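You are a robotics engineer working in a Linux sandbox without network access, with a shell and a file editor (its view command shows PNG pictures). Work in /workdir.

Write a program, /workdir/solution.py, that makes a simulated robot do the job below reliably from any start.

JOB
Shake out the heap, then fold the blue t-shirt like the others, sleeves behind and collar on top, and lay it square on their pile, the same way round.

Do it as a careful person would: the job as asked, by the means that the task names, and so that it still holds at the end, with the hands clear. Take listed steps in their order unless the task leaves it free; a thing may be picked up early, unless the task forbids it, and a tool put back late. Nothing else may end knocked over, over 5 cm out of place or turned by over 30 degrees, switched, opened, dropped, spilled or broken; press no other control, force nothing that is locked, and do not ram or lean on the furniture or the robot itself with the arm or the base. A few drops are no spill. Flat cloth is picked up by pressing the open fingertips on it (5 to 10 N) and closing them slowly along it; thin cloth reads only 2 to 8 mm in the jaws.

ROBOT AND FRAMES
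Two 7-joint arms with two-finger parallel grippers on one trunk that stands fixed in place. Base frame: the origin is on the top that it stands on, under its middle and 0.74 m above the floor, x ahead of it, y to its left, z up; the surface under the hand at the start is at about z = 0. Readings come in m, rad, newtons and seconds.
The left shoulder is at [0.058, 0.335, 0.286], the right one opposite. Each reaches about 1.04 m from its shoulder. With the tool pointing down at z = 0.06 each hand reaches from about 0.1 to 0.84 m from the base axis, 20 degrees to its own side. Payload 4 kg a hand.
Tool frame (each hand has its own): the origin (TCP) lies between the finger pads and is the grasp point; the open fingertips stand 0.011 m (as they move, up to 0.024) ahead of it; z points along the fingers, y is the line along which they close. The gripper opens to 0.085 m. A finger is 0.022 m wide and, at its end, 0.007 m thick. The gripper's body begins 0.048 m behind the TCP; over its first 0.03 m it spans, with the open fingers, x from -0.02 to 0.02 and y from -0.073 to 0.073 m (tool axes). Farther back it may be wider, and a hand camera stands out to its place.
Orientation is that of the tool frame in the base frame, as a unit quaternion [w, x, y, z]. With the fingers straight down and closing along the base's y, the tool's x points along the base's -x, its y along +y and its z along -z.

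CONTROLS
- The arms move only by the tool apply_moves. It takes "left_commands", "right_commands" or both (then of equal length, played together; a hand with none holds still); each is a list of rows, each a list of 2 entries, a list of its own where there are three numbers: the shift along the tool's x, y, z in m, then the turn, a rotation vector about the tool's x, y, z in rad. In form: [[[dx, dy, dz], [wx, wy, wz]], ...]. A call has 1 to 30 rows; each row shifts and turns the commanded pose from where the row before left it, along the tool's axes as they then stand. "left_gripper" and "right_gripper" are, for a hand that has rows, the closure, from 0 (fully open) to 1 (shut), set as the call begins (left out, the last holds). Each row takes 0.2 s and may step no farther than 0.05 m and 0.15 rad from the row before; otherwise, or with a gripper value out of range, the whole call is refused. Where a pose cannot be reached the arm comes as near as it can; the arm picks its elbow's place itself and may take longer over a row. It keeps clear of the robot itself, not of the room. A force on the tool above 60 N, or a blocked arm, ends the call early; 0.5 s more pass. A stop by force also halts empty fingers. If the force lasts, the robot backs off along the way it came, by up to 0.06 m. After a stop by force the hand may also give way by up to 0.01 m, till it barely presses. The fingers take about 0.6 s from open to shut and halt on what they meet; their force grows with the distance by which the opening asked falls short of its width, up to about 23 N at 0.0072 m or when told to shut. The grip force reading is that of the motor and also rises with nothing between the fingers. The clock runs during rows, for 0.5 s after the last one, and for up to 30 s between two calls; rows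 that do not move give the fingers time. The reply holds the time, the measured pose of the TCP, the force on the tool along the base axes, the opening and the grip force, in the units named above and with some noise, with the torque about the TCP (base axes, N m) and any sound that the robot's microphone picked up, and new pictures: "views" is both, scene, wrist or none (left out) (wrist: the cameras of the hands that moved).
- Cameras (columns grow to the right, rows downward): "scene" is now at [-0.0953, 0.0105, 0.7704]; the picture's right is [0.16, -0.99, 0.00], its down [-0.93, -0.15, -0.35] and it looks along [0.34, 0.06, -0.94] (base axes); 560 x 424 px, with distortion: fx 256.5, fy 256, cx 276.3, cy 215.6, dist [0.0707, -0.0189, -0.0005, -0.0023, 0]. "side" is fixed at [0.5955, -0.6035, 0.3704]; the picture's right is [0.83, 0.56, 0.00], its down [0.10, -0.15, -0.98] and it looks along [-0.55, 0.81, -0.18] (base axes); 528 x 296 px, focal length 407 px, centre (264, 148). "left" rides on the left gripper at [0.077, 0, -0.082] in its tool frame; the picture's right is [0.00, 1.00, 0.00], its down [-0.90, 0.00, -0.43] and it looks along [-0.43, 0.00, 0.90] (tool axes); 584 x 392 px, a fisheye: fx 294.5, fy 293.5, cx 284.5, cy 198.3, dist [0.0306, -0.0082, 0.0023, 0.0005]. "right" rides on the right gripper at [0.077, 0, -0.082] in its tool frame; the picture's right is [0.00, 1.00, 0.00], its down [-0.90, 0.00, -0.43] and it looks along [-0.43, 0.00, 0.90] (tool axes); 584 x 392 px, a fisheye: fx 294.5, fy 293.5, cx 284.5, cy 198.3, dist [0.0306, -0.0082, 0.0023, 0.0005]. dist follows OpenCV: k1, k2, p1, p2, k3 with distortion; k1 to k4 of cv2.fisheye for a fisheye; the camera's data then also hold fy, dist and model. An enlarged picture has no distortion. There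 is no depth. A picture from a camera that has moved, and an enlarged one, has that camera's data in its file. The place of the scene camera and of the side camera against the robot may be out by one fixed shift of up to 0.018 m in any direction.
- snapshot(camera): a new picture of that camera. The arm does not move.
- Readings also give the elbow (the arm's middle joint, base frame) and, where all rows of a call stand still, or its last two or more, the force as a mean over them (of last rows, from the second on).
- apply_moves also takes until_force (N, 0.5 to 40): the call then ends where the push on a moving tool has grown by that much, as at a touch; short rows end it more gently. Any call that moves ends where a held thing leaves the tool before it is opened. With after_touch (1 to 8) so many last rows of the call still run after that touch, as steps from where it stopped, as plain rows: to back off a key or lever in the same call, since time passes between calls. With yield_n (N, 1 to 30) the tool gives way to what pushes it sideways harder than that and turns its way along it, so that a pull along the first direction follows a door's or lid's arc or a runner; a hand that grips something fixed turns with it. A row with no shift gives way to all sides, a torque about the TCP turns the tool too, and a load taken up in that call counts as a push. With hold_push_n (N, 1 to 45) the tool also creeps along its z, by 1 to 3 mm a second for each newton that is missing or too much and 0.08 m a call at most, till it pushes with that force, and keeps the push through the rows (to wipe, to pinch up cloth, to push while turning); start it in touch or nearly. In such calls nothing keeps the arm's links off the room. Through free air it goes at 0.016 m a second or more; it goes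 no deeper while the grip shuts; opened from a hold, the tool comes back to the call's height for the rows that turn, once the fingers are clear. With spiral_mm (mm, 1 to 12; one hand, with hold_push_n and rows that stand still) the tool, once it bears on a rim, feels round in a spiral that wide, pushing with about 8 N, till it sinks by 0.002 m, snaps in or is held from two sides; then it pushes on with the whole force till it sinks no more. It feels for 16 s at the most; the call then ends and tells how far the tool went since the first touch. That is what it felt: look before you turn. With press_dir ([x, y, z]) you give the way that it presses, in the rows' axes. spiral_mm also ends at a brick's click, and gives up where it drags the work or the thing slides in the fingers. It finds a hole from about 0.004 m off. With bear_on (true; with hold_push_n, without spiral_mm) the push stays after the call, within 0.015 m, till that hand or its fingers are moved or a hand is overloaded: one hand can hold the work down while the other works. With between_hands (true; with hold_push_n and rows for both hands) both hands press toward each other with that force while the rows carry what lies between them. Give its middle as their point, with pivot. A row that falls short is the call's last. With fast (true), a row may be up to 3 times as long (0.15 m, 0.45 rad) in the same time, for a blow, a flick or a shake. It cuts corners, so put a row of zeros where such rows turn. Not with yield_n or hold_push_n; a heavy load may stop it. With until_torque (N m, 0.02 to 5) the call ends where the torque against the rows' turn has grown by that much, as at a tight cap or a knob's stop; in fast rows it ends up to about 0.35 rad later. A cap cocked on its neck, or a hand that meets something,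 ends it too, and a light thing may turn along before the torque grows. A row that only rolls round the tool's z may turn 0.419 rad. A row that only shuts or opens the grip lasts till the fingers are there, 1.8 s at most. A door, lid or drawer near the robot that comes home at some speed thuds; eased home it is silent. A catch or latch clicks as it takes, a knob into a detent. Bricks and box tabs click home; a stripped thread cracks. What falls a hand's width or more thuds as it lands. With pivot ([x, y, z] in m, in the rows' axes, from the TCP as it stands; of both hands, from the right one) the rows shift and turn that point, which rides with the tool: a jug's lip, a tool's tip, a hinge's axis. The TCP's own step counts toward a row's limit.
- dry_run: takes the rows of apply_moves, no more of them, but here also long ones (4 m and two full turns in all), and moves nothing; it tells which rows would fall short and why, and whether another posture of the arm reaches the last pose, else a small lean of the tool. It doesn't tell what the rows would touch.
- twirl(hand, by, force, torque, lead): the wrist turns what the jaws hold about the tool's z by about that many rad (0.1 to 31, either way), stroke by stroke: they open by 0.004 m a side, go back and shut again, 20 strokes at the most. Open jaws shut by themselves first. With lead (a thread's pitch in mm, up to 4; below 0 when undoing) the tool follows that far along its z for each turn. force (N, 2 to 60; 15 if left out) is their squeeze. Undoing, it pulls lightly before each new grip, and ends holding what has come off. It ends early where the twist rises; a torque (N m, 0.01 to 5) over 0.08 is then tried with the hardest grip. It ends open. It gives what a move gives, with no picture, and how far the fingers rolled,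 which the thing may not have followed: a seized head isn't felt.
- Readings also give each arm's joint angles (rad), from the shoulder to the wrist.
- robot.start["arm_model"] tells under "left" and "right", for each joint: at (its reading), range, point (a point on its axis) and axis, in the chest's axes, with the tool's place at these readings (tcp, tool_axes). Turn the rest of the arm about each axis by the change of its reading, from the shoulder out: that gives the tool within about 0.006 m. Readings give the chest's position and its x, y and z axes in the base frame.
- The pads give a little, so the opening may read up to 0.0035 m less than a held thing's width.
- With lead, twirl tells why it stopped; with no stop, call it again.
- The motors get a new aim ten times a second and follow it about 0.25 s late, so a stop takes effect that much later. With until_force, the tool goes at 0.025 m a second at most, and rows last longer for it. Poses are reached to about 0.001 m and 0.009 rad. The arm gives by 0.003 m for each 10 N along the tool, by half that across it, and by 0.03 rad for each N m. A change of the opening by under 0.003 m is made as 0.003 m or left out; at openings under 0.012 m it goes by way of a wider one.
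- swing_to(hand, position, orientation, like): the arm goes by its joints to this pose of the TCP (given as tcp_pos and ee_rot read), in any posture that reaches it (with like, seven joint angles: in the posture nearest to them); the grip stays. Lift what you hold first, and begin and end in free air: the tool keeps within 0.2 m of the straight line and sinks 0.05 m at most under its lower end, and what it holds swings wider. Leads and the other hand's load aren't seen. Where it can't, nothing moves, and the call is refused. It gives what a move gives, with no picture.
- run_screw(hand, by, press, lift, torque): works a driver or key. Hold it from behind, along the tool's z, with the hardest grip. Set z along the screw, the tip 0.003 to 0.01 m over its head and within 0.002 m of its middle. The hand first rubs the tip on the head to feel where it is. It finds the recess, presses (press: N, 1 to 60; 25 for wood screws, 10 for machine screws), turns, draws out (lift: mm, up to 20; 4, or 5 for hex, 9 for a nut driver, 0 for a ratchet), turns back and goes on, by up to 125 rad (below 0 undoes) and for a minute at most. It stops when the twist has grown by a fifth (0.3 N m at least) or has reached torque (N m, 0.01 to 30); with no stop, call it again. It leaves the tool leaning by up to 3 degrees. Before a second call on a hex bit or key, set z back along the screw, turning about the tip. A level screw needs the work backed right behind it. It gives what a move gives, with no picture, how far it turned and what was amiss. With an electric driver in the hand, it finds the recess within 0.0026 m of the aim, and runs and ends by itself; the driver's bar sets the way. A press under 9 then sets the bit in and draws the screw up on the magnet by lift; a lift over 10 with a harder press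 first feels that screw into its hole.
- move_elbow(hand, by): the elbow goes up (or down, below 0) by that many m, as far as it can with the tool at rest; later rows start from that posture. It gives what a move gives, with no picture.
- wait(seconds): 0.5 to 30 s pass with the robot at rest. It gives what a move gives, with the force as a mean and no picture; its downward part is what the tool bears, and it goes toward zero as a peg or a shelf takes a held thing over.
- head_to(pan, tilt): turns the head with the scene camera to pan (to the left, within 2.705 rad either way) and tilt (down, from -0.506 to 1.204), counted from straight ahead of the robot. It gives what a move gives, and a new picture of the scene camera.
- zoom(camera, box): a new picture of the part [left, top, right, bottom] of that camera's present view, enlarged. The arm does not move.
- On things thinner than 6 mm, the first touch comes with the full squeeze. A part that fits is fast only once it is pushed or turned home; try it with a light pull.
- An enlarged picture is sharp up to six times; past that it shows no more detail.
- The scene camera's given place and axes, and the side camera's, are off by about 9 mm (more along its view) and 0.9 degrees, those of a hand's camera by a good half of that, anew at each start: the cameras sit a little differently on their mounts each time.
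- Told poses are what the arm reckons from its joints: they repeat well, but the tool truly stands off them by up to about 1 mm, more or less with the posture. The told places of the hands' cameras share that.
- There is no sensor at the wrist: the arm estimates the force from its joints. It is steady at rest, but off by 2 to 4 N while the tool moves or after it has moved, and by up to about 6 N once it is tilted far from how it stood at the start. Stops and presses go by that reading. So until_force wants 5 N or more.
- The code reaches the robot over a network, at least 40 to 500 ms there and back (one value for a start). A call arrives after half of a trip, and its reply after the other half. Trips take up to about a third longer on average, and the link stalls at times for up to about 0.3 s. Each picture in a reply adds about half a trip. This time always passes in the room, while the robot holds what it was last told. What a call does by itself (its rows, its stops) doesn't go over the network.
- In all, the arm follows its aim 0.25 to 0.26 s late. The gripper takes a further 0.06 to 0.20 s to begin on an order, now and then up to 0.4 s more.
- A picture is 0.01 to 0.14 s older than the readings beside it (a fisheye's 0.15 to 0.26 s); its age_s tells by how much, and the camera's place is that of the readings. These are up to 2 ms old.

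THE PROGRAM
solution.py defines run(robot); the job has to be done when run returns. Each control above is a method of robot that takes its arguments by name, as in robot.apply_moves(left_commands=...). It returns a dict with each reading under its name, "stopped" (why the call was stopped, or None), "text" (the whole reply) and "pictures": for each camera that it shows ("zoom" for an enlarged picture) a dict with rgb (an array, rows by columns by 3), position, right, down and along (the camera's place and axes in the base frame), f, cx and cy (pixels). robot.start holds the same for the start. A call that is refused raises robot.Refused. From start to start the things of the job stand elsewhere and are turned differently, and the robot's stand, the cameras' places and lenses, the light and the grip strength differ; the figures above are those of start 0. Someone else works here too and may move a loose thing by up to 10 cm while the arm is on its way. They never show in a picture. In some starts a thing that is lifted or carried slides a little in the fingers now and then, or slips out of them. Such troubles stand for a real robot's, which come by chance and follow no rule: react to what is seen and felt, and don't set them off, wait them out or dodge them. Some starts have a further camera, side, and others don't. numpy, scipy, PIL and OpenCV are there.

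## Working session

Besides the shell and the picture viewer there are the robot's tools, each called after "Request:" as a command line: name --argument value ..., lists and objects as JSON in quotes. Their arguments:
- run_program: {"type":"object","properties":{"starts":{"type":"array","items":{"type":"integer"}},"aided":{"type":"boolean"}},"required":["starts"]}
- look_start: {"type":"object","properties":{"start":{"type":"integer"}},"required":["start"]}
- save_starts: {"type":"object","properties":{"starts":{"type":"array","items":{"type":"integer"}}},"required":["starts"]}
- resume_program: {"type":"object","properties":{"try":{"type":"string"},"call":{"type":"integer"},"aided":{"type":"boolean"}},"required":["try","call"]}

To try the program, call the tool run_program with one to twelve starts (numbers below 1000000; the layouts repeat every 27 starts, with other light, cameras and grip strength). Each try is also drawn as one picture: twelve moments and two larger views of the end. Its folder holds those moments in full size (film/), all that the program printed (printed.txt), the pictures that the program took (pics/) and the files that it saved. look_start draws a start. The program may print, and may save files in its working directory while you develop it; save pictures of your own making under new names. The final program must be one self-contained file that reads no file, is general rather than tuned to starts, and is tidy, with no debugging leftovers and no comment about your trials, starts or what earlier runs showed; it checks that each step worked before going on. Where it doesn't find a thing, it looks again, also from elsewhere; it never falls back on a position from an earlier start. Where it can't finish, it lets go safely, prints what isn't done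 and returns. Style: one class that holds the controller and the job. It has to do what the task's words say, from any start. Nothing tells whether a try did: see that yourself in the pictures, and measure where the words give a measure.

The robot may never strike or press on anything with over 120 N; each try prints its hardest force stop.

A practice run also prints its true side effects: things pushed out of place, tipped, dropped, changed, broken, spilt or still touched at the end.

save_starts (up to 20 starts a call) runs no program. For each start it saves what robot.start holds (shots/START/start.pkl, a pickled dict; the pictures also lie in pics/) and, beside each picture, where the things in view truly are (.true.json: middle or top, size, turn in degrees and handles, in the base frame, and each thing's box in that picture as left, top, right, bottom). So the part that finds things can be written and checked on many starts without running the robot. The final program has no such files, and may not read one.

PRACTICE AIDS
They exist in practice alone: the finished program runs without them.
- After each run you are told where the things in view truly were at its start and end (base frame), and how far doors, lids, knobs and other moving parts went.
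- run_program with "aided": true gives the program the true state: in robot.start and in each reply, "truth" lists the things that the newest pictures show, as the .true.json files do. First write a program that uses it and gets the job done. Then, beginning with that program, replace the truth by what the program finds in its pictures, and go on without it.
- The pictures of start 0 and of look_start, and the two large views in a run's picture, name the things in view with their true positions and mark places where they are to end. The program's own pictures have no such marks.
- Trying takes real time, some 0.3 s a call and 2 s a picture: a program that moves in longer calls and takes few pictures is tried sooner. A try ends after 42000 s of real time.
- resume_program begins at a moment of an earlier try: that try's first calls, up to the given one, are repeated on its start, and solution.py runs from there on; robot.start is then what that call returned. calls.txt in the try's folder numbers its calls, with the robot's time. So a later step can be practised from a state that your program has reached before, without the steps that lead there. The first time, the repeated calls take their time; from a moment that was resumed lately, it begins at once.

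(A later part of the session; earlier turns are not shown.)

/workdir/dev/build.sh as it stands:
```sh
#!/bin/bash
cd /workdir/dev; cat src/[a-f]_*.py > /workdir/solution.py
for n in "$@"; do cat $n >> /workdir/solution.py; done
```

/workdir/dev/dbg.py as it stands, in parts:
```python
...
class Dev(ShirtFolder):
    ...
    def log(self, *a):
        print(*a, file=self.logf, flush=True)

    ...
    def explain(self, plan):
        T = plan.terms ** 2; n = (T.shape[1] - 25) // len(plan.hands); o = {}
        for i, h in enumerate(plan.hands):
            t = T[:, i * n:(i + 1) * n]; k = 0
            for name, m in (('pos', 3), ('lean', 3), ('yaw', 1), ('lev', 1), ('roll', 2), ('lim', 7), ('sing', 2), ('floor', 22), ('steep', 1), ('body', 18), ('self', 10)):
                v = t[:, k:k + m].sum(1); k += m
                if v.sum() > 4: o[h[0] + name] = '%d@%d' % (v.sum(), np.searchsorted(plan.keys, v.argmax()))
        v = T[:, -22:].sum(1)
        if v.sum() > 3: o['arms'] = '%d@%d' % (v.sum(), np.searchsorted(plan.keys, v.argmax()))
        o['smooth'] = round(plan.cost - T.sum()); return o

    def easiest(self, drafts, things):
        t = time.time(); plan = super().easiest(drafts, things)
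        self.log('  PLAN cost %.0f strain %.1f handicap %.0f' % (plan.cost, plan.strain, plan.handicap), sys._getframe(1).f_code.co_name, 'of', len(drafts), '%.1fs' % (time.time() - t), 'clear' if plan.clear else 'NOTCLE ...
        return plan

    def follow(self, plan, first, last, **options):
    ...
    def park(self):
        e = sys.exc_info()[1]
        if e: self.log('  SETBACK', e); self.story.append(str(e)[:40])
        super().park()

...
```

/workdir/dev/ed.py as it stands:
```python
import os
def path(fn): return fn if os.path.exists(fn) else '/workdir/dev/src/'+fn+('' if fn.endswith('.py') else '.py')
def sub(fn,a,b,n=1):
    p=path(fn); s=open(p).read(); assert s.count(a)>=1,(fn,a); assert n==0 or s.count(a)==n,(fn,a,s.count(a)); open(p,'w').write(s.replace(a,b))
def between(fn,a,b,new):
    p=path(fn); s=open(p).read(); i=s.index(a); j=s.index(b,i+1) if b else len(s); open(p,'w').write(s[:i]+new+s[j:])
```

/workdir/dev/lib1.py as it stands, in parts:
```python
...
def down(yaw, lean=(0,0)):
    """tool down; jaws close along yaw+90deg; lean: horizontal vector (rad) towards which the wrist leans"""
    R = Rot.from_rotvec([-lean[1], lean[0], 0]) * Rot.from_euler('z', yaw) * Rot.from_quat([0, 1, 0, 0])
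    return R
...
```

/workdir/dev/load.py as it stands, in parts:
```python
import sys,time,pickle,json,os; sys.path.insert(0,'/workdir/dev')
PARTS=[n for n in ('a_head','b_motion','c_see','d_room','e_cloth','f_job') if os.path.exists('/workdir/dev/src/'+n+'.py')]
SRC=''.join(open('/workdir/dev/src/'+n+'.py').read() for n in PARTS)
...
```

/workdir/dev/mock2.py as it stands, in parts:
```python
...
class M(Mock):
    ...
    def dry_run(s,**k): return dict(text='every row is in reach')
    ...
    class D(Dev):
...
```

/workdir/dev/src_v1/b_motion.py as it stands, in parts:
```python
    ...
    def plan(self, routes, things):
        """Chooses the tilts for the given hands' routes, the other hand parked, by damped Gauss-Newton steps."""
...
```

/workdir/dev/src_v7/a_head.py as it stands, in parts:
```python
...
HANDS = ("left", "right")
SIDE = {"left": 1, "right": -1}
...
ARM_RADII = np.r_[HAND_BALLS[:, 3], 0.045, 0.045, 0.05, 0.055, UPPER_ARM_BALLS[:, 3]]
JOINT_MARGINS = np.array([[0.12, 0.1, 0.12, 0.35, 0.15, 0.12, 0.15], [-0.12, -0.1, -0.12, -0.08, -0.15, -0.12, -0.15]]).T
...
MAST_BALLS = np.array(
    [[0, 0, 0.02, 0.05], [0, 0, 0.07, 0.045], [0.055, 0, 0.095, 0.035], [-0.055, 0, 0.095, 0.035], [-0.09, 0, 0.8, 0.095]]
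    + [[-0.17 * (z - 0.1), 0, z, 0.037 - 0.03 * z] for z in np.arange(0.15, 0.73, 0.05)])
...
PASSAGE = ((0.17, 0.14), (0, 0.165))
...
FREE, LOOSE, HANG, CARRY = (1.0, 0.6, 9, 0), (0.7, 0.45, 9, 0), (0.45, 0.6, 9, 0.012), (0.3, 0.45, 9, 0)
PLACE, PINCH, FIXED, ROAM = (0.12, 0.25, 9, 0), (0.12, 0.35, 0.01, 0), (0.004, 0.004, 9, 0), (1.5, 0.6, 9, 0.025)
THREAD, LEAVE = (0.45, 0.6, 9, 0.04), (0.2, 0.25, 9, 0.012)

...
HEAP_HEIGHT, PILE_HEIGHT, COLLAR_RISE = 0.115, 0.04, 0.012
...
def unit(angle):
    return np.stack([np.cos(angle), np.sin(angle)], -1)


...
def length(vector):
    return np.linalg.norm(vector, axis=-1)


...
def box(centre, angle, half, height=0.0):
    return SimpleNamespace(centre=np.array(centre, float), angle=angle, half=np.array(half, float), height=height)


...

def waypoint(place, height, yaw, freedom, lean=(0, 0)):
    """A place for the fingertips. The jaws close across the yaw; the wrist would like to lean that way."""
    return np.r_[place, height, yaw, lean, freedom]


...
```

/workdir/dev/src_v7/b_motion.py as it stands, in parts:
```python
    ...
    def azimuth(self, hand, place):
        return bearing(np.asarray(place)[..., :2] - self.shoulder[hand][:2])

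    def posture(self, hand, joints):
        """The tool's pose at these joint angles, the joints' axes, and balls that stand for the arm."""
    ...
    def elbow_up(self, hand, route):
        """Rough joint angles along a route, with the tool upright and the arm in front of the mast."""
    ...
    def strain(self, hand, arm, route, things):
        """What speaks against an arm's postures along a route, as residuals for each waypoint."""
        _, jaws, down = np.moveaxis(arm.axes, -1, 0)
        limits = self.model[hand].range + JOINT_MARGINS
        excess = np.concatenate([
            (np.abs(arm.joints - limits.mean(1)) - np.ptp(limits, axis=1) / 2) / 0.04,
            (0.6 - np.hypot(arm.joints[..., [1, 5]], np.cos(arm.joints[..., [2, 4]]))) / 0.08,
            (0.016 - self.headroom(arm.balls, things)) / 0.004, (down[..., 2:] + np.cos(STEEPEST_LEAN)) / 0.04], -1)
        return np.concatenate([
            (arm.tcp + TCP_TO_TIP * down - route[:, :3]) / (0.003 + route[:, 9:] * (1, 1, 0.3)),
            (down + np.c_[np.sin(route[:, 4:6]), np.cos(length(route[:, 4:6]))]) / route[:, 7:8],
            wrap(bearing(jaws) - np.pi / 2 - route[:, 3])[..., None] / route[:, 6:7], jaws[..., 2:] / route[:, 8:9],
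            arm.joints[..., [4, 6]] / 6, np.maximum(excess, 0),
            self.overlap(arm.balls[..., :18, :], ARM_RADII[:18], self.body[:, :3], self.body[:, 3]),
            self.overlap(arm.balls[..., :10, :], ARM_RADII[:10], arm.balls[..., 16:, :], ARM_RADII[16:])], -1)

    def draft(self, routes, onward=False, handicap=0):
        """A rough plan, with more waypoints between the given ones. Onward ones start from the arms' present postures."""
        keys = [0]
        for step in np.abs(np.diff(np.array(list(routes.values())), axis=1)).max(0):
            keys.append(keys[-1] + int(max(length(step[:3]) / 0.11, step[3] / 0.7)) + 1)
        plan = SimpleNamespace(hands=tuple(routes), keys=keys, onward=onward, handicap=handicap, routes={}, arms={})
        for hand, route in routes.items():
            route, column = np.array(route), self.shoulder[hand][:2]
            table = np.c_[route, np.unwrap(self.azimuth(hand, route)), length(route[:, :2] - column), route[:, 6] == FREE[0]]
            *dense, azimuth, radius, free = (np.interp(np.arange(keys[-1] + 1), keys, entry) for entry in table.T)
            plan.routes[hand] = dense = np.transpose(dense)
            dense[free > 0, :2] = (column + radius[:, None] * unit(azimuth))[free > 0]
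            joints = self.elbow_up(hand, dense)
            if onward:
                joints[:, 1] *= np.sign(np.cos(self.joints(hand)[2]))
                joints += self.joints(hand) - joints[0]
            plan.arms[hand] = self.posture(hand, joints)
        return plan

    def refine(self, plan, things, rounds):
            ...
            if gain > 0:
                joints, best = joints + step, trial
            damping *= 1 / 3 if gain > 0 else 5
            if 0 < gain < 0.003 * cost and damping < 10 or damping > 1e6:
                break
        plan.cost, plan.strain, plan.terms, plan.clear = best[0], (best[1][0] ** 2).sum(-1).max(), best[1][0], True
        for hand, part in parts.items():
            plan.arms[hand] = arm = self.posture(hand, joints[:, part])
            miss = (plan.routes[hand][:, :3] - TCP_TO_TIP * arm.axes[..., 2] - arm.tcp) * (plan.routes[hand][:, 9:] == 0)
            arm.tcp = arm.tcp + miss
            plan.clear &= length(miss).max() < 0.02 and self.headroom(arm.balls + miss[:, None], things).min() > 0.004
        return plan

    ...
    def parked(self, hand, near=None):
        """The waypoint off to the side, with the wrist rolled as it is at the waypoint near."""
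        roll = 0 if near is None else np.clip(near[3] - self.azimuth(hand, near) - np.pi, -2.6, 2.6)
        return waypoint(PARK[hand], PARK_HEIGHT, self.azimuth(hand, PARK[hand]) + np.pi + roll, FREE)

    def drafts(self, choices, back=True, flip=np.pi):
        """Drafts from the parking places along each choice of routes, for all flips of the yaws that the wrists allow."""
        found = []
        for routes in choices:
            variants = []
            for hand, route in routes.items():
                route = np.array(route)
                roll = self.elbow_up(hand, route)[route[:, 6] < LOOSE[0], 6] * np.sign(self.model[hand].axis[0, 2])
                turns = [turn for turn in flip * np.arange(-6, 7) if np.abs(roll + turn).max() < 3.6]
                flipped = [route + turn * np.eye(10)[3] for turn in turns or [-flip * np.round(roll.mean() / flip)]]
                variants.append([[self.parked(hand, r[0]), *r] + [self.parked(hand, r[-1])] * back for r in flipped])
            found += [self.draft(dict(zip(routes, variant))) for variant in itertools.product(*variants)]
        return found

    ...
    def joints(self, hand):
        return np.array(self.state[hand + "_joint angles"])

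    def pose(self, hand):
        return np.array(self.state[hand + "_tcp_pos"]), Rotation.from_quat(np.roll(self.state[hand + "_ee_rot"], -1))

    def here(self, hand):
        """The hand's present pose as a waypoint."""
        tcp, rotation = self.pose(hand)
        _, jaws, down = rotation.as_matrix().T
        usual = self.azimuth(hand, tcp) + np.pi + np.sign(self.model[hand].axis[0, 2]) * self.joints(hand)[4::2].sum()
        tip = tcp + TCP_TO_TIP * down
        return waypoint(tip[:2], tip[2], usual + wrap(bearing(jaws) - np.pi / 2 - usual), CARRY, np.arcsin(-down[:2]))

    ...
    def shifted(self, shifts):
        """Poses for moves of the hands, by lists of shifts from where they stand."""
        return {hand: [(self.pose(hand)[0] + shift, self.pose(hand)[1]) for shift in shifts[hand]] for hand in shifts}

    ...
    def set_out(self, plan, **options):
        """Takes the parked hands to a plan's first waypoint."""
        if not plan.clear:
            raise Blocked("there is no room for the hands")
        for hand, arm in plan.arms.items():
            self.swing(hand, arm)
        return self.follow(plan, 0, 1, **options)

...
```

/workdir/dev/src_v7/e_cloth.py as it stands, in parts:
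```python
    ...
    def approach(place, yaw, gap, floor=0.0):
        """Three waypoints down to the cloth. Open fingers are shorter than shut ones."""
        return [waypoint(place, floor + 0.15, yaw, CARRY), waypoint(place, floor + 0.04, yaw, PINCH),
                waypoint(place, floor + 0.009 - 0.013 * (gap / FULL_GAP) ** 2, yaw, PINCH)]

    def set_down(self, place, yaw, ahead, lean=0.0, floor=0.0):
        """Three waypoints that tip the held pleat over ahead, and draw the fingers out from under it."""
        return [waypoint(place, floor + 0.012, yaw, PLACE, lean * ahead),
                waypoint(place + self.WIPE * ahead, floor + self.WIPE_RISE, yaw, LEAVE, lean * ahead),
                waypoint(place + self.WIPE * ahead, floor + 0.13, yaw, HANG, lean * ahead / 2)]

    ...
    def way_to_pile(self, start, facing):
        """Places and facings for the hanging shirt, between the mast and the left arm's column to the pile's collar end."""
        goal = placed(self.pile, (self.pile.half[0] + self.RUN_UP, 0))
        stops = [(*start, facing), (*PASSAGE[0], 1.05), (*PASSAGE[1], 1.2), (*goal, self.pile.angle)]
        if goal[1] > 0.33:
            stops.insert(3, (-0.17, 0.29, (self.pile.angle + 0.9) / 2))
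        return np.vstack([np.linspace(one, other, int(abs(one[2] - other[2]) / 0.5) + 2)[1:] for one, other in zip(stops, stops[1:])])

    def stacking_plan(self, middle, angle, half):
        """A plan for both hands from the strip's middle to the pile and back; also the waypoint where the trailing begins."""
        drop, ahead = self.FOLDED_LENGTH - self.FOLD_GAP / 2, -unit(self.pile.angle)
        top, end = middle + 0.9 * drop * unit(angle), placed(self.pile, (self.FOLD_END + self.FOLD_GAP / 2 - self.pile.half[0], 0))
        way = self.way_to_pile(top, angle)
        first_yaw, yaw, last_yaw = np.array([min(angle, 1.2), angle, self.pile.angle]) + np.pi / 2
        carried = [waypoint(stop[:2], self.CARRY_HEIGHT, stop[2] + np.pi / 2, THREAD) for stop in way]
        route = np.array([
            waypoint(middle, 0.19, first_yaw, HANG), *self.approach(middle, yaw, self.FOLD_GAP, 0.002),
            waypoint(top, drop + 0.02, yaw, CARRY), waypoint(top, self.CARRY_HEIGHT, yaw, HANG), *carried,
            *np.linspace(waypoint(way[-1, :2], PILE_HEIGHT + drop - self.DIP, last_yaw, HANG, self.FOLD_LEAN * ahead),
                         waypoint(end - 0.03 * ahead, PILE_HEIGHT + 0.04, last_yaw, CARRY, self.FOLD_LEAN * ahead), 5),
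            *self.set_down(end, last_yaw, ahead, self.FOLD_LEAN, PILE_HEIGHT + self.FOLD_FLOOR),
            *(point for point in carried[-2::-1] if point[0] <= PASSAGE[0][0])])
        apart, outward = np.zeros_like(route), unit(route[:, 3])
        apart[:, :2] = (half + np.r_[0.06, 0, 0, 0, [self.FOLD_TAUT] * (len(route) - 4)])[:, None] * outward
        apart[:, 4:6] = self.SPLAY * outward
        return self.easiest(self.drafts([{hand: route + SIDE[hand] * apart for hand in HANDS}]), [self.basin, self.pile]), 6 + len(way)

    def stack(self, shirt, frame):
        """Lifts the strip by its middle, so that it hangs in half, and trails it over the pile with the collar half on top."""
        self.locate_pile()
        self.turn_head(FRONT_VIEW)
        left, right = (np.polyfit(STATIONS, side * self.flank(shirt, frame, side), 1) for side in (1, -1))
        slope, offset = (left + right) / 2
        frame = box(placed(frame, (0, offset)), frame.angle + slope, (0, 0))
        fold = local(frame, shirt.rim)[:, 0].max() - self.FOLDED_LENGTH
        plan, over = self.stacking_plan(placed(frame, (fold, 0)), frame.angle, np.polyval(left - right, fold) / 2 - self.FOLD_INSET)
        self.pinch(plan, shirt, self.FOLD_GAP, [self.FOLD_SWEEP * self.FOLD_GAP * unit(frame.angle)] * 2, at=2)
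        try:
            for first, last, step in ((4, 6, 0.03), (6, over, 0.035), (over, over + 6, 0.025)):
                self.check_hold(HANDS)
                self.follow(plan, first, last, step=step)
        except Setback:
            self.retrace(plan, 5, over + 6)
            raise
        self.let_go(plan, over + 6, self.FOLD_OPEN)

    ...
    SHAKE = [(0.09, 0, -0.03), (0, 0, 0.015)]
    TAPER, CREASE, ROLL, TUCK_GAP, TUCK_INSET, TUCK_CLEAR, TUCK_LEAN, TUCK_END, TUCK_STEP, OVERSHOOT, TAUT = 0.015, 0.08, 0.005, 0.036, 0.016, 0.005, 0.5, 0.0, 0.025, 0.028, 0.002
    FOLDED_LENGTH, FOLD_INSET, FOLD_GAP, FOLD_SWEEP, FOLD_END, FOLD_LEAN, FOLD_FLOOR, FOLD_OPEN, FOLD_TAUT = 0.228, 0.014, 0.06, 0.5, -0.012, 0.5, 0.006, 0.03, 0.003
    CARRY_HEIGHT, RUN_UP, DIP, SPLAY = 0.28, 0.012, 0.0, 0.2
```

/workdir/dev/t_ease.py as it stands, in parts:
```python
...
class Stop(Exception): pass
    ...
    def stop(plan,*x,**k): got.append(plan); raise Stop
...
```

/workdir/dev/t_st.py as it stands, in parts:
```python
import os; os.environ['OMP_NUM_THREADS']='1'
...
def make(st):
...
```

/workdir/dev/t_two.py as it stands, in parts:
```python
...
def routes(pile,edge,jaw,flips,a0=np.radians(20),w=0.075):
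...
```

```bash
cd /workdir/dev; cat > /tmp/e.py <<'EOF'
from ed import *
sub('a_head','''def waypoint(place, height, yaw, freedom, lean=(0, 0)):
    """A place for the fingertips. The jaws close across the yaw; the wrist would like to lean that way."""
    return np.r_[place, height, yaw, lean, freedom]''','''def waypoint(place, height, yaw, freedom, lean=(0, 0), firmness=0):
    """A place for the fingertips. The jaws close across the yaw. The lean is the level part of the way from the fingertips
    to the wrist; the firmness tells how strictly it holds along the yaw."""
    return np.r_[place, height, yaw, lean, freedom, firmness]''')
sub('b_motion','''        limits = self.model[hand].range + JOINT_MARGINS
''','''        limits, tilt = self.model[hand].range + JOINT_MARGINS, down + np.c_[route[:, 4:6], np.sqrt(1 - length(route[:, 4:6]) ** 2)]
''')
sub('b_motion','''(0.003 + route[:, 9:] * (1, 1, 0.3)),
            (down + np.c_[np.sin(route[:, 4:6]), np.cos(length(route[:, 4:6]))]) / route[:, 7:8],
''','''(0.003 + route[:, 9:10] * (1, 1, 0.3)),
            tilt / route[:, 7:8], (tilt[..., :2] * unit(route[:, 3])).sum(-1, keepdims=True) * route[:, 10:],
''')
sub('b_motion','(plan.routes[hand][:, 9:] == 0)','(plan.routes[hand][:, 9:10] == 0)')
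sub('b_motion','np.eye(10)[3]','np.eye(route.shape[1])[3]')
sub('b_motion','CARRY, np.arcsin(-down[:2]))','CARRY, -down[:2])')
between('b_motion','            route, column = np.array(route), self.shoulder','            joints = self.elbow_up(hand, dense)','''            route, column = np.array(route), self.shoulder[hand][:2]
            table = np.c_[route, np.minimum(length(route[:, :2] - column), 0.3), route[:, 6] == FREE[0]]
            *dense, least, free = (np.interp(np.arange(keys[-1] + 1), keys, entry) for entry in table.T)
            plan.routes[hand] = dense = np.transpose(dense)
            dense[:, :2] += (np.maximum(least - length(dense[:, :2] - column), 0) * (free > 0))[:, None] * unit(self.azimuth(hand, dense))
''')
sub('dbg.py',"('lean', 3), ('yaw', 1)","('lean', 3), ('toe', 1), ('yaw', 1)")
sub('e_cloth','0.036, 0.016, 0.005, 0.5, 0.0,','0.036, 0.016, 0.005, 0.48, 0.0,')
sub('e_cloth','-0.012, 0.5, 0.006','-0.009, 0.48, 0.006')
between('e_cloth','        way = self.way_to_pile(top, angle)','    def stack(','''        way = self.way_to_pile(top, angle)
        first_yaw, yaw, last_yaw = np.array([min(angle, 1.2), angle, self.pile.angle]) + np.pi / 2
        carried = [waypoint(stop[:2], self.CARRY_HEIGHT, stop[2] + np.pi / 2, THREAD) for stop in way]
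        trailed = np.linspace(waypoint(way[-1, :2], PILE_HEIGHT + drop - self.DIP, last_yaw, TRAIL, self.FOLD_LEAN * ahead),
                              waypoint(end - 0.03 * ahead, PILE_HEIGHT + 0.04, last_yaw, CARRY, self.FOLD_LEAN * ahead), 5)
        # Each stage: its waypoints, how much farther out the hands stand, their toe-in, and how firmly that is kept.
        stages = [([waypoint(middle, 0.19, first_yaw, HANG)], 0.06, 0, 0), (self.approach(middle, yaw, self.FOLD_GAP, 0.002), 0, 0, (0, 30, 30)),
                  ([waypoint(top, height, yaw, TRAIL) for height in (drop + 0.02, self.CARRY_HEIGHT)], self.FOLD_TAUT, 1, (30, 15)),
                  (carried, self.FOLD_TAUT, 1, 10), (trailed, self.FOLD_TAUT, (1, 1, 0.7, 0.3, 0), (25, 25, 15, 10, 10)),
                  (self.set_down(end, last_yaw, ahead, self.FOLD_LEAN, PILE_HEIGHT + self.FOLD_FLOOR), self.FOLD_TAUT, 0, (10, 10, 0)),
                  ([point for point in carried[-2::-1] if point[0] <= PASSAGE[0][0]], self.FOLD_TAUT, 0, 0)]
        route = np.vstack([stage[0] for stage in stages])
        spread, toe, route[:, 10] = np.hstack([[np.broadcast_to(entry, len(points)) for entry in rest] for points, *rest in stages])
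        outward, choices = unit(route[:, 3]), []
        for splays in self.SPLAYS:
            choices.append({hand: route.copy() for hand in HANDS})
            for hand, splay in zip(HANDS, splays):
                choices[-1][hand][:, :2] += SIDE[hand] * (half + spread)[:, None] * outward
                choices[-1][hand][:, 4:6] += SIDE[hand] * (splay + self.TOE_IN * toe)[:, None] * outward
        return self.easiest(self.drafts(choices), [self.basin, self.pile]), 6 + len(way)

''')
sub('e_cloth','CARRY_HEIGHT, RUN_UP, DIP, SPLAY = 0.28, 0.012, 0.0, 0.2','CARRY_HEIGHT, RUN_UP, DIP, TOE_IN = 0.28, 0.012, 0.0, 0.2\n    SPLAYS = ((0.22, 0.22), (0.36, 0.08), (0.08, 0.36), (0.05, 0.05))')
sub('a_head','THREAD, LEAVE = (0.45, 0.6, 9, 0.04), (0.2, 0.25, 9, 0.012)','THREAD, TRAIL, LEAVE = (0.25, 0.6, 9, 0.04), (0.15, 0.6, 9, 0.012), (0.2, 0.25, 9, 0.012)')
EOF
PYTHONPATH=. python3 /tmp/e.py; ./build.sh; cat > t_bench.py <<'EOF'
from t_st import *
from multiprocessing import Pool
HALF=float(sys.argv[1]); V=eval(sys.argv[2]) if len(sys.argv)>2 else {}
CASES=[(st,a) for st in (8,10,12,21,0,4,19,3,9,13) for a in (75,124)]
def dense_gap(f,plan):
    J={h:np.concatenate([np.linspace(p,q,5,endpoint=False) for p,q in zip(a.joints,a.joints[1:])]) for h,a in plan.arms.items()}
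    B=[f.posture(h,J[h]).balls for h in HANDS]; D=(length(B[0][:,:,None]-B[1][:,None])-ARM_RADII[:,None]-ARM_RADII).min((1,2))
    return round(float(D.min()),3),int(np.searchsorted(plan.keys,D.argmin()/5))
def one(c):
    f=make(c[0]); vars(f).update(V); t=time.time(); plan,over=f.stacking_plan(np.array([0.39,0.0]),np.radians(c[1]),HALF)
    k=plan.keys[4]; cam=[round(float(SIDE[h]*plan.arms[h].axes[k,:2,0]@unit(np.radians(c[1]+90)))) for h in HANDS]
    line=plan.routes['left'][:,:2]-plan.routes['right'][:,:2]; line/=length(line)[:,None]
    roll=np.array([SIDE[h]*-(plan.arms[h].axes[:,:2,2]*line).sum(1) for h in HANDS]); d=roll-roll[:,k:k+1]; r=lambda x:np.round(x,2).tolist()
    jump=max(np.abs(np.diff(a.joints[plan.keys[2]:plan.keys[over+8]],axis=0)).max() for a in plan.arms.values())
    return round(plan.cost),'%.0fs'%(time.time()-t),dense_gap(f,plan),cam,r(roll[:,k]),'top',r(d[:,plan.keys[5]]),'min',r(d[:,plan.keys[5]:plan.keys[over+1]].min(1)),'touch',r(d[:,plan.keys[over+1]]),'jump',r(jump),'over',over,Dev0.explain(f,plan)
if __name__=='__main__':
    t=time.time(); R=Pool(2).map(one,CASES)
    for c,r in zip(CASES,R): print(c,*r)
    print('sum',sum(r[0] for r in R),'%.0fs'%(time.time()-t))
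EOF
export OMP_NUM_THREADS=1 OPENBLAS_NUM_THREADS=1; python3 t_bench.py 0.059
```

```text
(8, 75) 116 13s (0.0, 22) [1, -1] [0.13, 0.12] top [0.12, 0.13] min [0.04, 0.05] touch [0.07, 0.06] jump 0.34 over 10 {'lpos': '6@3', 'llean': '5@16', 'ltoe': '16@3', 'lroll': '4@1', 'rpos': '7@3', 'rlean': '9@10', 'rtoe': '14@4', 'arms': '10@3', 'smooth': 33}
(8, 124) 118 15s (0.002, 24) [1, -1] [0.13, 0.12] top [0.12, 0.13] min [0.04, 0.05] touch [0.07, 0.06] jump 0.45 over 12 {'lpos': '6@3', 'llean': '4@18', 'ltoe': '16@3', 'rpos': '7@3', 'rlean': '9@12', 'rtoe': '14@4', 'arms': '11@3', 'smooth': 35}
(10, 75) 118 20s (-0.011, 22) [1, -1] [0.13, 0.12] top [0.12, 0.13] min [0.06, 0.08] touch [0.07, 0.09] jump 0.35 over 10 {'lpos': '5@3', 'llean': '7@17', 'ltoe': '17@3', 'lroll': '4@1', 'rpos': '6@3', 'rlean': '7@10', 'rtoe': '13@4', 'arms': '12@3', 'smooth': 36}
(10, 124) 107 15s (0.006, 12) [1, -1] [0.08, 0.36] top [0.2, 0.18] min [0.07, 0.08] touch [0.13, 0.08] jump 0.59 over 12 {'lpos': '4@13', 'ltoe': '5@13', 'rpos': '14@13', 'rlean': '8@12', 'rtoe': '15@13', 'smooth': 37}
(12, 75) 114 14s (0.003, 3) [1, -1] [0.13, 0.12] top [0.12, 0.13] min [0.06, 0.07] touch [0.1, 0.07] jump 0.34 over 10 {'lpos': '6@3', 'llean': '4@16', 'ltoe': '14@3', 'lroll': '4@2', 'rpos': '12@11', 'rlean': '8@10', 'rtoe': '13@4', 'arms': '11@3', 'smooth': 31}
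(12, 124) 162 19s (0.004, 12) [1, -1] [0.08, 0.36] top [0.2, 0.17] min [0.05, 0.04] touch [0.13, 0.04] jump 0.59 over 12 {'lpos': '8@13', 'ltoe': '6@13', 'rpos': '39@13', 'rlean': '9@12', 'rtoe': '30@13', 'rsteep': '5@13', 'arms': '4@14', 'smooth': 35}
(21, 75) 145 14s (-0.018, 22) [1, -1] [0.13, 0.12] top [0.13, 0.13] min [0.03, -0.0] touch [0.06, 0.03] jump 0.33 over 10 {'lpos': '7@3', 'llean': '6@16', 'ltoe': '17@3', 'lroll': '4@2', 'rpos': '15@12', 'rlean': '8@10', 'rtoe': '24@11', 'arms': '11@3', 'smooth': 35}
(21, 124) 151 14s (-0.049, 24) [1, -1] [0.13, 0.12] top [0.12, 0.13] min [0.02, -0.0] touch [0.05, 0.03] jump 0.43 over 12 {'lpos': '6@3', 'llean': '5@18', 'ltoe': '20@4', 'rpos': '15@14', 'rlean': '7@12', 'rtoe': '26@13', 'arms': '12@3', 'smooth': 38}
(0, 75) 178 19s (0.004, 19) [1, 1] [0.08, 0.36] top [0.2, 0.2] min [0.1, 0.18] touch [0.12, 0.18] jump 0.32 over 11 {'lpos': '12@12', 'llean': '7@18', 'ltoe': '15@13', 'lroll': '4@2', 'rpos': '30@12', 'rlean': '30@18', 'rtoe': '14@16', 'ryaw': '6@13', 'rroll': '5@12', 'arms': '4@12', 'smooth': 31}
(0, 124) 179 11s (0.004, 21) [1, 1] [0.08, 0.36] top [0.2, 0.18] min [0.11, 0.14] touch [0.12, 0.17] jump 0.45 over 13 {'lpos': '12@14', 'llean': '6@20', 'ltoe': '14@15', 'rpos': '30@14', 'rlean': '32@20', 'rtoe': '15@18', 'ryaw': '6@15', 'rroll': '5@14', 'arms': '4@14', 'smooth': 32}
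(4, 75) 98 21s (0.005, 11) [1, -1] [0.08, 0.36] top [0.2, 0.2] min [0.12, 0.15] touch [0.15, 0.14] jump 0.81 over 11 {'lpos': '5@12', 'ltoe': '4@12', 'lroll': '4@2', 'rpos': '15@12', 'rlean': '6@18', 'smooth': 38}
(4, 124) 112 17s (-0.001, 13) [1, -1] [0.08, 0.36] top [0.2, 0.16] min [0.1, 0.11] touch [0.14, 0.13] jump 0.63 over 13 {'lpos': '5@14', 'ltoe': '5@14', 'rpos': '15@14', 'rlean': '9@20', 'rtoe': '6@14', 'smooth': 39}
(19, 75) 109 21s (-0.064, 18) [-1, 1] [0.08, 0.36] top [0.2, 0.2] min [0.1, 0.14] touch [0.18, 0.15] jump 0.55 over 10 {'llean': '8@16', 'ltoe': '8@17', 'rpos': '9@17', 'rlean': '10@16', 'rtoe': '4@17', 'smooth': 39}
(19, 124) 103 20s (-0.067, 20) [1, 1] [0.08, 0.36] top [0.2, 0.18] min [0.11, 0.14] touch [0.18, 0.16] jump 0.5 over 12 {'llean': '8@18', 'ltoe': '4@19', 'rpos': '10@19', 'rlean': '12@18', 'rtoe': '6@19', 'ryaw': '4@19', 'smooth': 40}
(3, 75) 67 23s (0.001, 18) [-1, 1] [0.08, 0.36] top [0.2, 0.2] min [0.16, 0.17] touch [0.19, 0.18] jump 0.45 over 10 {'llean': '4@17', 'rlean': '18@17', 'smooth': 30}
(3, 124) 62 21s (0.007, 13) [1, 1] [0.08, 0.36] top [0.2, 0.18] min [0.17, 0.14] touch [0.19, 0.19] jump 0.45 over 12 {'rlean': '20@19', 'smooth': 27}
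(9, 75) 67 15s (0.008, 10) [1, 1] [0.05, 0.05] top [0.2, 0.2] min [0.16, 0.19] touch [0.19, 0.2] jump 0.35 over 9 {'llean': '6@16', 'lroll': '4@1', 'rlean': '21@16', 'smooth': 25}
(9, 124) 61 15s (0.004, 19) [1, -1] [0.22, 0.22] top [0.2, 0.19] min [0.17, 0.17] touch [0.19, 0.19] jump 0.41 over 11 {'rlean': '18@18', 'smooth': 26}
(13, 75) 94 16s (0.006, 18) [-1, 1] [0.22, 0.22] top [0.2, 0.2] min [0.17, 0.19] touch [0.2, 0.2] jump 0.39 over 10 {'llean': '4@17', 'rlean': '46@17', 'rroll': '4@18', 'smooth': 30}
(13, 124) 89 14s (0.009, 17) [1, 1] [0.22, 0.22] top [0.2, 0.19] min [0.18, 0.17] touch [0.2, 0.2] jump 0.42 over 12 {'rlean': '46@19', 'rroll': '4@20', 'smooth': 27}
sum 2250 179s
```

```bash
cd /workdir/dev; export OMP_NUM_THREADS=1 OPENBLAS_NUM_THREADS=1; python3 t_roll.py 014 -v | head -70; cat > t_show.py <<'EOF'
from t_st import *
st,ang,half=int(sys.argv[1]),float(sys.argv[2]),float(sys.argv[3]); f=make(st); vars(f).update(eval(sys.argv[4]) if len(sys.argv)>4 else {})
plan,over=f.stacking_plan(np.array([0.39,0.0]),np.radians(ang),half); np.set_printoptions(linewidth=250,suppress=True)
print(round(plan.cost),Dev0.explain(f,plan),'over',over)
for i in range(plan.keys[4],len(plan.routes['left'])):
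    a=[plan.arms[h] for h in HANDS]; D=(length(a[0].balls[i,:,None]-a[1].balls[i,None])-ARM_RADII[:,None]-ARM_RADII); j=np.unravel_index(D.argmin(),D.shape)
    M=[(length(x.balls[i,:,None]-MAST_BALLS[:,:3])-ARM_RADII[:,None]-MAST_BALLS[:,3]).min(1) for x in a]
    print('%2s'%(plan.keys.index(i) if i in plan.keys else ''),(a[0].tcp[i]/2+a[1].tcp[i]/2).round(2),*[x.joints[i].round(1) for x in a],*[(-x.axes[i,:2,2]).round(2) for x in a],'%.3f'%D.min(),int(j[0]),int(j[1]),'mast',*['%.3f@%d'%(m.min(),m.argmin()) for m in M])
EOF
python3 t_show.py 19 75 0.059
```

```text
014_start136 {'TAPER': 0.0, 'FOLD_GAP': 0.08} [28. 21.]
z272 roll  0.11 -0.21 fw  0.10 -0.12 yaw -0.05 -0.14 | out    4   36 neck  -1
z280 roll  0.07 -0.08 fw -0.10  0.05 yaw  0.13  0.07 | out    6   32 neck   0
z280 roll -0.04 -0.04 fw -0.07  0.10 yaw -0.04 -0.04 | out   18   32 neck   0
z280 roll -0.11  0.07 fw  0.02 -0.03 yaw  0.01  0.11 | out   26   27 neck   1
z280 roll -0.23  0.19 fw -0.20 -0.48 yaw -0.07 -0.02 | out   43   28 neck  -1
z228 roll -0.16  0.09 fw -0.35 -0.59 yaw -0.06  0.07 | out   38   33 neck  -4
z116 roll -0.12  0.10 fw -0.35 -0.40 yaw  0.01  0.03 | out   39   35 neck  -6
z 57 roll -0.13  0.14 fw -0.34 -0.26 yaw  0.01  0.01 | out   46   35 neck   0
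z 71 roll -0.15  0.12 fw -0.28 -0.18 yaw  0.01  0.03 | out   45   36 neck  -1
014_start140 {'CREASE': 0.076} [-204.  210.]
z204 roll  0.09  0.02 fw  0.05  0.03 yaw -0.01  0.01 | out   32    1 neck 201
z467 roll  0.31  0.12 fw -0.17 -0.15 yaw  0.07  0.08 | out   34    2 neck 202
z466 roll  0.31  0.13 fw -0.17 -0.15 yaw  0.07  0.08 | out   45   25 neck 211
z466 roll  0.30  0.13 fw -0.17 -0.15 yaw  0.07  0.07 | out   39   22 neck 209
z390 roll  0.13 -0.03 fw -0.04 -0.10 yaw  0.04  0.09 | out   38   22 neck 209
z226 roll  0.10 -0.01 fw -0.02 -0.14 yaw  0.05  0.10 | out   38   22 neck 209
z 12 roll  0.05  0.02 fw  0.07 -0.04 yaw  0.04  0.07 | out   41   25 neck 210
z 25 roll  0.03  0.04 fw  0.14 -0.02 yaw  0.07  0.07 | out   41   26 neck 209
014_start142 {'FOLD_GAP': 0.08} [ 355. -244.]
z233 roll  0.09  0.02 fw -0.10  0.01 yaw  0.09 -0.01 | out   32  -11 neck 192
z466 roll  0.17  0.10 fw -0.37 -0.12 yaw  0.87  0.15 | out   46    0 neck 216
z466 roll  0.17  0.11 fw -0.37 -0.12 yaw  0.87  0.15 | out   57   15 neck 224
z466 roll  0.17  0.10 fw -0.37 -0.12 yaw  0.87  0.15 | out   58   13 neck 223
z385 roll  0.02 -0.07 fw -0.38  0.01 yaw  1.02  0.12 | out   54   13 neck 225
z374 roll  0.14 -0.08 fw -0.73  0.01 yaw  1.16  0.12 | out   58   11 neck 226
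z368 roll  0.13 -0.07 fw -0.73  0.02 yaw  1.17  0.16 | out   64   11 neck 227
z345 roll  0.16 -0.05 fw -0.73  0.04 yaw  1.05  0.14 | out   62   11 neck 226
z345 roll  0.15 -0.05 fw -0.73  0.04 yaw  1.06  0.14 | out  449 -378 neck 234
z345 roll  0.16 -0.05 fw -0.74  0.04 yaw  1.06  0.14 | out  469 -376 neck 293
z135 roll -0.14 -0.14 fw -0.09  0.01 yaw -0.36 -0.42 | out  546 -449 neck 369
z123 roll -0.14 -0.14 fw -0.08  0.01 yaw -0.36 -0.42 | out  548 -449 neck 354
z252 roll  0.22  0.00 fw  0.00  0.01 yaw -0.34 -0.42 | out -115    5 neck 362
z304 roll  0.07 -0.00 fw -0.02 -0.01 yaw  0.26 -0.20 | out   -3  -59 neck 444
z303 roll  0.42  0.00 fw -0.11 -0.03 yaw  0.49 -0.00 | out -152   82 neck 284
z163 roll  0.11  0.00 fw  0.06 -0.03 yaw  0.48  0.00 | out -147   93 neck 294
z204 roll  0.19  0.00 fw  0.04 -0.03 yaw  0.48  0.00 | out -147   93 neck 296
014_start143 {'TAPER': 0.0, 'FOLD_GAP': 0.048} [52. 18.]
z147 roll  0.06 -0.10 fw -0.01 -0.02 yaw  0.04  0.02 | out   -7    1 neck  -5
z276 roll  0.11 -0.23 fw  0.09 -0.09 yaw -0.04 -0.13 | out    7   47 neck  -4
z279 roll  0.06 -0.09 fw -0.10  0.06 yaw  0.14  0.08 | out    6   35 neck  -3
z279 roll -0.06 -0.02 fw -0.05  0.10 yaw -0.04 -0.03 | out   19   33 neck  -5
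z281 roll -0.16  0.10 fw  0.01 -0.06 yaw  0.01  0.09 | out   31   22 neck  -8
z282 roll -0.30  0.20 fw -0.27 -0.61 yaw -0.09 -0.04 | out   47   21 neck -10
z244 roll -0.26  0.14 fw -0.38 -0.70 yaw -0.05  0.07 | out   46   22 neck -12
z120 roll -0.34  0.26 fw -0.20 -0.46 yaw  0.01  0.05 | out   46   28 neck -14
z 58 roll -0.24  0.31 fw -0.26 -0.30 yaw -0.01  0.00 | out   54   31 neck -11
z 71 roll -0.29  0.30 fw -0.31 -0.26 yaw  0.01  0.04 | out   59   25 neck  -4
014_start151 {'FOLD_GAP': 0.048} [39. 19.]
z147 roll  0.10 -0.09 fw  0.03 -0.03 yaw  0.03  0.02 | out    0   -4 neck   6
z275 roll  0.05 -0.22 fw  0.18 -0.02 yaw -0.02 -0.10 | out   10   57 neck   6
z279 roll  0.12 -0.11 fw -0.12  0.03 yaw  0.17  0.09 | out    7   57 neck   9
z279 roll -0.11 -0.12 fw -0.04 -0.02 yaw -0.03  0.02 | out   18   59 neck   5
z279 roll -0.15  0.07 fw -0.12 -0.32 yaw -0.05  0.00 | out   21   51 neck   1
z244 roll -0.18  0.10 fw -0.25 -0.35 yaw  0.06  0.11 | out   16   54 neck   0
z121 roll -0.14  0.07 fw -0.26 -0.02 yaw  0.01  0.04 | out   24   71 neck   2
z 58 roll -0.14  0.10 fw -0.25  0.15 yaw -0.00  0.02 | out   21   73 neck   0
z 71 roll -0.21  0.06 fw -0.23  0.23 yaw  0.00  0.05 | out   22   72 neck   0
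014_start154 {'TAPER': 0.0} [27. 20.]
z140 roll -0.00 -0.08 fw -0.40 -0.07 yaw  0.06  0.03 | out   -6    3 neck   2
z273 roll  0.09 -0.12 fw -0.57 -0.23 yaw  0.15 -0.00 | out    0   17 neck   3
z279 roll -0.05 -0.09 fw -0.23  0.10 yaw  0.05 -0.07 | out   10   23 neck   0
z279 roll -0.25  0.10 fw -0.22  0.05 yaw -0.15 -0.20 | out   47   17 neck   0
z279 roll -0.18  0.12 fw -0.24 -0.43 yaw -0.21 -0.11 | out   45   21 neck  -5
z237 roll -0.13  0.09 fw -0.33 -0.43 yaw -0.07 -0.02 | out   36   24 neck  -9
z119 roll -0.16  0.12 fw -0.27 -0.17 yaw  0.01 -0.04 | out   38   28 neck  -7
z 59 roll -0.20  0.16 fw -0.12  0.00 yaw -0.01 -0.01 | out   34   26 neck  -4
z 73 roll -0.38  0.46 fw -0.55 -0.30 yaw -0.11 -0.56 | out    0   53 neck -38
[0.0082 0.0036 0.0447]
[-0.0911 -0.0055  0.0073]
109 {'llean': '8@16', 'ltoe': '8@17', 'rpos': '9@17', 'rlean': '10@16', 'rtoe': '4@17', 'smooth': 39} over 10
 4 [ 0.39 -0.    0.03] [ 1.1  0.7  0.3  2.  -0.3  0.4 -0.3] [ 0.4  1.  -0.3  1.3 -0.1  1.1 -0.8] [-0.08  0.02] [ 0.35 -0.09] 0.021 7 6 mast 0.187@17 0.217@20
   [0.41 0.05 0.1 ] [ 1.3  0.5  0.5  2.1 -0.1  0.6 -0.4] [ 0.4  1.  -0.3  1.1 -0.1  1.3 -0.8] [-0.17 -0.08] [ 0.39 -0.19] 0.040 7 6 mast 0.142@15 0.217@20
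   [0.42 0.11 0.17] [ 1.5  0.3  0.7  2.1  0.1  0.7 -0.6] [ 0.4  1.  -0.4  0.9 -0.2  1.5 -0.8] [-0.26 -0.16] [ 0.42 -0.32] 0.061 7 6 mast 0.136@15 0.217@20
 5 [0.44 0.16 0.24] [ 1.6  0.1  0.8  2.1  0.4  0.9 -0.7] [ 0.4  1.  -0.5  0.7 -0.3  1.5 -0.7] [-0.34 -0.18] [ 0.44 -0.5 ] 0.081 7 5 mast 0.198@15 0.217@20
 6 [0.43 0.16 0.3 ] [ 1.6 -0.1  0.8  2.   0.5  1.1 -0.8] [ 0.3  1.  -0.5  0.7 -0.3  1.6 -0.8] [-0.35 -0.15] [ 0.42 -0.54] 0.082 7 5 mast 0.231@21 0.217@20
   [0.35 0.16 0.3 ] [ 1.7 -0.3  0.6  2.1  0.5  1.2 -1. ] [ 0.4  0.8 -0.5  0.9 -0.3  1.5 -1. ] [-0.33 -0.09] [ 0.45 -0.38] 0.080 7 6 mast 0.223@11 0.217@20
   [0.26 0.15 0.3 ] [ 1.8 -0.3  0.3  2.2  0.4  1.3 -1.2] [ 0.5  0.7 -0.4  1.2 -0.3  1.5 -1.2] [-0.33 -0.05] [ 0.48 -0.28] 0.080 7 6 mast 0.166@11 0.217@20
 7 [0.17 0.14 0.3 ] [ 1.9 -0.3  0.   2.2  0.3  1.4 -1.4] [ 0.5  0.5 -0.4  1.4 -0.4  1.4 -1.4] [-0.32  0.  ] [ 0.52 -0.23] 0.082 7 4 mast 0.125@11 0.218@20
   [0.09 0.15 0.3 ] [ 2.  -0.2 -0.2  2.1  0.2  1.4 -1.7] [ 0.7  0.5 -0.5  1.5 -0.4  1.3 -1.4] [-0.3  0. ] [ 0.52 -0.21] 0.079 7 4 mast 0.097@4 0.163@0
 8 [0.01 0.16 0.3 ] [ 2.  -0.1 -0.4  2.   0.1  1.5 -2. ] [ 0.8  0.4 -0.6  1.6 -0.4  1.2 -1.4] [-0.29 -0.04] [ 0.52 -0.21] 0.076 20 3 mast 0.089@7 0.114@4
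   [-0.06  0.18  0.3 ] [ 2.1  0.1 -0.5  1.8  0.1  1.5 -2.4] [ 0.9  0.4 -0.6  1.6 -0.4  1.  -1.3] [-0.29 -0.14] [ 0.52 -0.24] 0.039 19 5 mast 0.094@7 0.088@4
 9 [-0.12  0.19  0.3 ] [ 2.2  0.3 -0.5  1.6  0.   1.6 -2.6] [ 0.9  0.5 -0.7  1.6 -0.4  0.8 -1.2] [-0.26 -0.23] [ 0.57 -0.29] 0.020 19 7 mast 0.103@14 0.089@4
   [-0.19  0.19  0.3 ] [ 2.3  0.4 -0.4  1.5  0.   1.6 -2.9] [ 0.9  0.5 -0.9  1.7 -0.5  0.6 -1. ] [-0.19 -0.24] [ 0.64 -0.37] 0.012 18 8 mast 0.093@14 0.076@9
10 [-0.26  0.2   0.29] [ 2.3  0.5 -0.4  1.4 -0.1  1.5 -2.9] [ 1.   0.7 -1.   1.7 -0.5  0.4 -0.8] [-0.04 -0.36] [ 0.72 -0.38] 0.011 18 8 mast 0.078@14 0.062@11
11 [-0.25  0.21  0.25] [ 2.3  0.5 -0.4  1.5 -0.2  1.5 -2.9] [ 1.   0.8 -1.1  1.8 -0.4  0.2 -0.6] [-0.09 -0.44] [ 0.74 -0.4 ] 0.010 18 10 mast 0.075@15 0.068@11
12 [-0.23  0.18  0.22] [ 2.2  0.6 -0.4  1.5 -0.1  1.4 -2.9] [ 0.9  0.9 -1.   1.8 -0.4  0.3 -0.6] [-0.1  -0.45] [ 0.75 -0.31] 0.012 18 10 mast 0.056@14 0.072@10
13 [-0.22  0.14  0.18] [ 2.1  0.6 -0.4  1.5 -0.1  1.3 -2.8] [ 1.   0.7 -0.9  1.9 -0.4  0.4 -0.7] [-0.05 -0.44] [ 0.65 -0.23] 0.021 18 11 mast 0.025@14 0.050@10
14 [-0.2   0.1   0.14] [ 2.1  0.6 -0.3  1.6 -0.1  1.1 -2.7] [ 1.2  0.7 -0.7  1.9 -0.3  0.4 -0.9] [-0.   -0.35] [ 0.53 -0.16] 0.032 17 11 mast 0.012@14 0.026@10
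15 [-0.18  0.06  0.1 ] [ 2.1  0.6 -0.3  1.7  0.   0.9 -2.8] [ 1.4  0.6 -0.5  1.9 -0.3  0.5 -1. ] [-0.   -0.21] [ 0.42 -0.04] 0.029 7 6 mast 0.012@14 0.012@9
16 [-0.17  0.04  0.08] [ 2.1  0.7 -0.2  1.8  0.1  0.8 -2.8] [ 1.5  0.7 -0.3  1.8 -0.2  0.7 -1.2] [-0.02 -0.12] [0.32 0.14] 0.012 18 11 mast 0.011@14 0.009@4
17 [-0.15  0.03  0.1 ] [ 1.6  0.8 -0.5  1.7 -0.2  1.  -2.3] [ 1.2  0.7 -0.6  1.9 -0.4  0.6 -1. ] [ 0.37 -0.39] [0.57 0.02] 0.009 16 13 mast 0.006@13 0.006@4
18 [-0.16  0.01  0.2 ] [ 1.3  0.8 -0.7  1.7 -0.3  1.1 -2. ] [ 1.6  0.5 -0.3  1.6 -0.1  1.2 -1.4] [ 0.59 -0.38] [0.15 0.25] 0.011 14 13 mast 0.011@8 0.011@4
   [-0.14  0.08  0.23] [ 1.7  0.3 -0.7  1.8  0.   1.  -2.3] [ 1.4  0.5 -0.3  1.6 -0.2  1.2 -1.3] [ 0.16 -0.1 ] [0.35 0.1 ] 0.012 7 4 mast 0.012@12 0.016@4
   [-0.13  0.13  0.27] [ 1.7  0.2 -0.7  1.8 -0.1  1.2 -2.4] [ 1.4  0.5 -0.3  1.5 -0.3  1.2 -1.4] [ 0.12 -0.18] [0.38 0.01] 0.012 7 4 mast 0.034@11 0.061@4
19 [-0.12  0.19  0.3 ] [ 1.7  0.  -0.8  1.9 -0.2  1.3 -2.3] [ 1.4  0.5 -0.3  1.3 -0.3  1.2 -1.5] [ 0.09 -0.21] [ 0.36 -0.08] 0.012 7 6 mast 0.073@11 0.098@13
   [-0.06  0.18  0.3 ] [ 1.6 -0.1 -0.7  1.9 -0.1  1.4 -2. ] [ 1.4  0.5 -0.2  1.3 -0.2  1.3 -1.7] [-0.02 -0.17] [ 0.3  -0.03] 0.012 7 6 mast 0.070@11 0.094@4
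20 [0.   0.16 0.3 ] [ 1.5 -0.2 -0.6  2.  -0.1  1.4 -1.7] [ 1.3  0.4 -0.1  1.4 -0.2  1.4 -1.7] [-0.08 -0.13] [ 0.27 -0.02] 0.012 7 6 mast 0.072@11 0.105@4
   [0.09 0.15 0.3 ] [ 1.4 -0.3 -0.3  2.1  0.   1.4 -1.3] [ 1.2  0.4 -0.1  1.4 -0.2  1.4 -1.6] [-0.12 -0.1 ] [ 0.23 -0.07] 0.012 7 6 mast 0.091@11 0.155@14
21 [0.17 0.14 0.3 ] [ 1.4 -0.3 -0.1  2.1  0.1  1.4 -1. ] [ 1.   0.3 -0.   1.5 -0.2  1.3 -1.5] [-0.16 -0.07] [ 0.18 -0.14] 0.013 7 6 mast 0.128@4 0.180@15
   [0.21 0.1  0.3 ] [ 1.2 -0.3  0.1  2.1  0.1  1.3 -0.9] [ 0.9  0.3  0.1  1.6 -0.3  1.3 -1.6] [-0.09 -0.06] [ 0.24 -0.1 ] 0.075 7 5 mast 0.197@4 0.197@15
   [0.25 0.08 0.29] [ 1.1 -0.3  0.4  2.1  0.2  1.3 -0.8] [ 0.8  0.2  0.2  1.8 -0.3  1.4 -1.6] [-0.07 -0.06] [ 0.27 -0.08] 0.225 4 5 mast 0.227@21 0.212@15
   [0.29 0.09 0.28] [ 0.9 -0.3  0.6  2.1  0.3  1.2 -0.8] [ 0.7  0.1  0.3  1.8 -0.2  1.4 -1.6] [-0.05 -0.08] [ 0.23 -0.11] 0.385 4 6 mast 0.226@21 0.219@20
   [0.32 0.07 0.28] [ 0.8 -0.3  0.8  2.1  0.3  1.2 -0.8] [ 0.5  0.1  0.4  1.9 -0.2  1.3 -1.6] [-0.04 -0.1 ] [ 0.15 -0.1 ] 0.480 21 20 mast 0.225@21 0.218@20
   [0.33 0.04 0.27] [ 0.7 -0.2  0.9  2.1  0.3  1.1 -0.9] [ 0.4  0.1  0.6  1.9 -0.1  1.3 -1.6] [-0.03 -0.12] [ 0.1  -0.06] 0.478 21 20 mast 0.225@21 0.217@20
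   [0.32 0.01 0.26] [ 0.6 -0.2  0.9  2.1  0.4  1.1 -1. ] [ 0.2  0.1  0.7  1.9 -0.1  1.2 -1.6] [-0.03 -0.19] [ 0.09 -0.02] 0.476 21 20 mast 0.224@21 0.217@20
22 [ 0.33 -0.    0.25] [ 0.6 -0.   1.   2.1  0.4  0.9 -1. ] [ 0.1  0.2  0.8  1.9 -0.   1.1 -1.6] [-0.03 -0.36] [0.05 0.07] 0.476 21 20 mast 0.224@21 0.217@20
```

```bash
cd /workdir/dev; cat > x4.py <<'EOF'


def trial(f, robot):
    print('t', time.time())
    f.park(); f.basin = box((0.55, 0), 0, (0.25, 0.25), 0.09)
    mid, ang = np.array([0.36, 0.0]), np.radians(70)
    for flips in ((-1, 1), (0, 1), (-1, 0), (0, 0)):
        for lean in (0.0, 0.12):
            yaw = ang + np.pi / 2; out = unit(yaw)
            ch = {h: [waypoint(mid + SIDE[h] * 0.13 * out, 0.2, yaw + np.pi * k, FIXED, SIDE[h] * lean * out)] for h, k in zip(HANDS, flips)}
            plan = f.easiest([f.draft({h: [f.parked(h, r[0]), *r] for h, r in ch.items()})], [])
            try:
                f.set_out(plan, gap=0.06)
            except Setback as e:
                f.log('FAILED', e); f.park(); continue
            cam = [round(float(SIDE[h] * f.pose(h)[1].as_matrix()[:2, 0] @ out)) for h in HANDS]
            rows = f.rows(f.shifted({h: [np.r_[-SIDE[h] * 0.045 * out, 0]] + [np.r_[-SIDE[h] * s * out, 0] for s in 0.045 + 0.002 * np.arange(1, 29)] for h in HANDS}), 0.049)
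            r = robot.dry_run(left_commands=rows['left'], right_commands=rows['right'])
            f.log('PROBE', cam, lean, 'half at row n = 0.087 - 0.002 n', r['text'][:700])
            f.follow(plan, 1, 0)
    print('t', time.time())
EOF
./build.sh dbg.py x4.py
```

```text
(no output)
```

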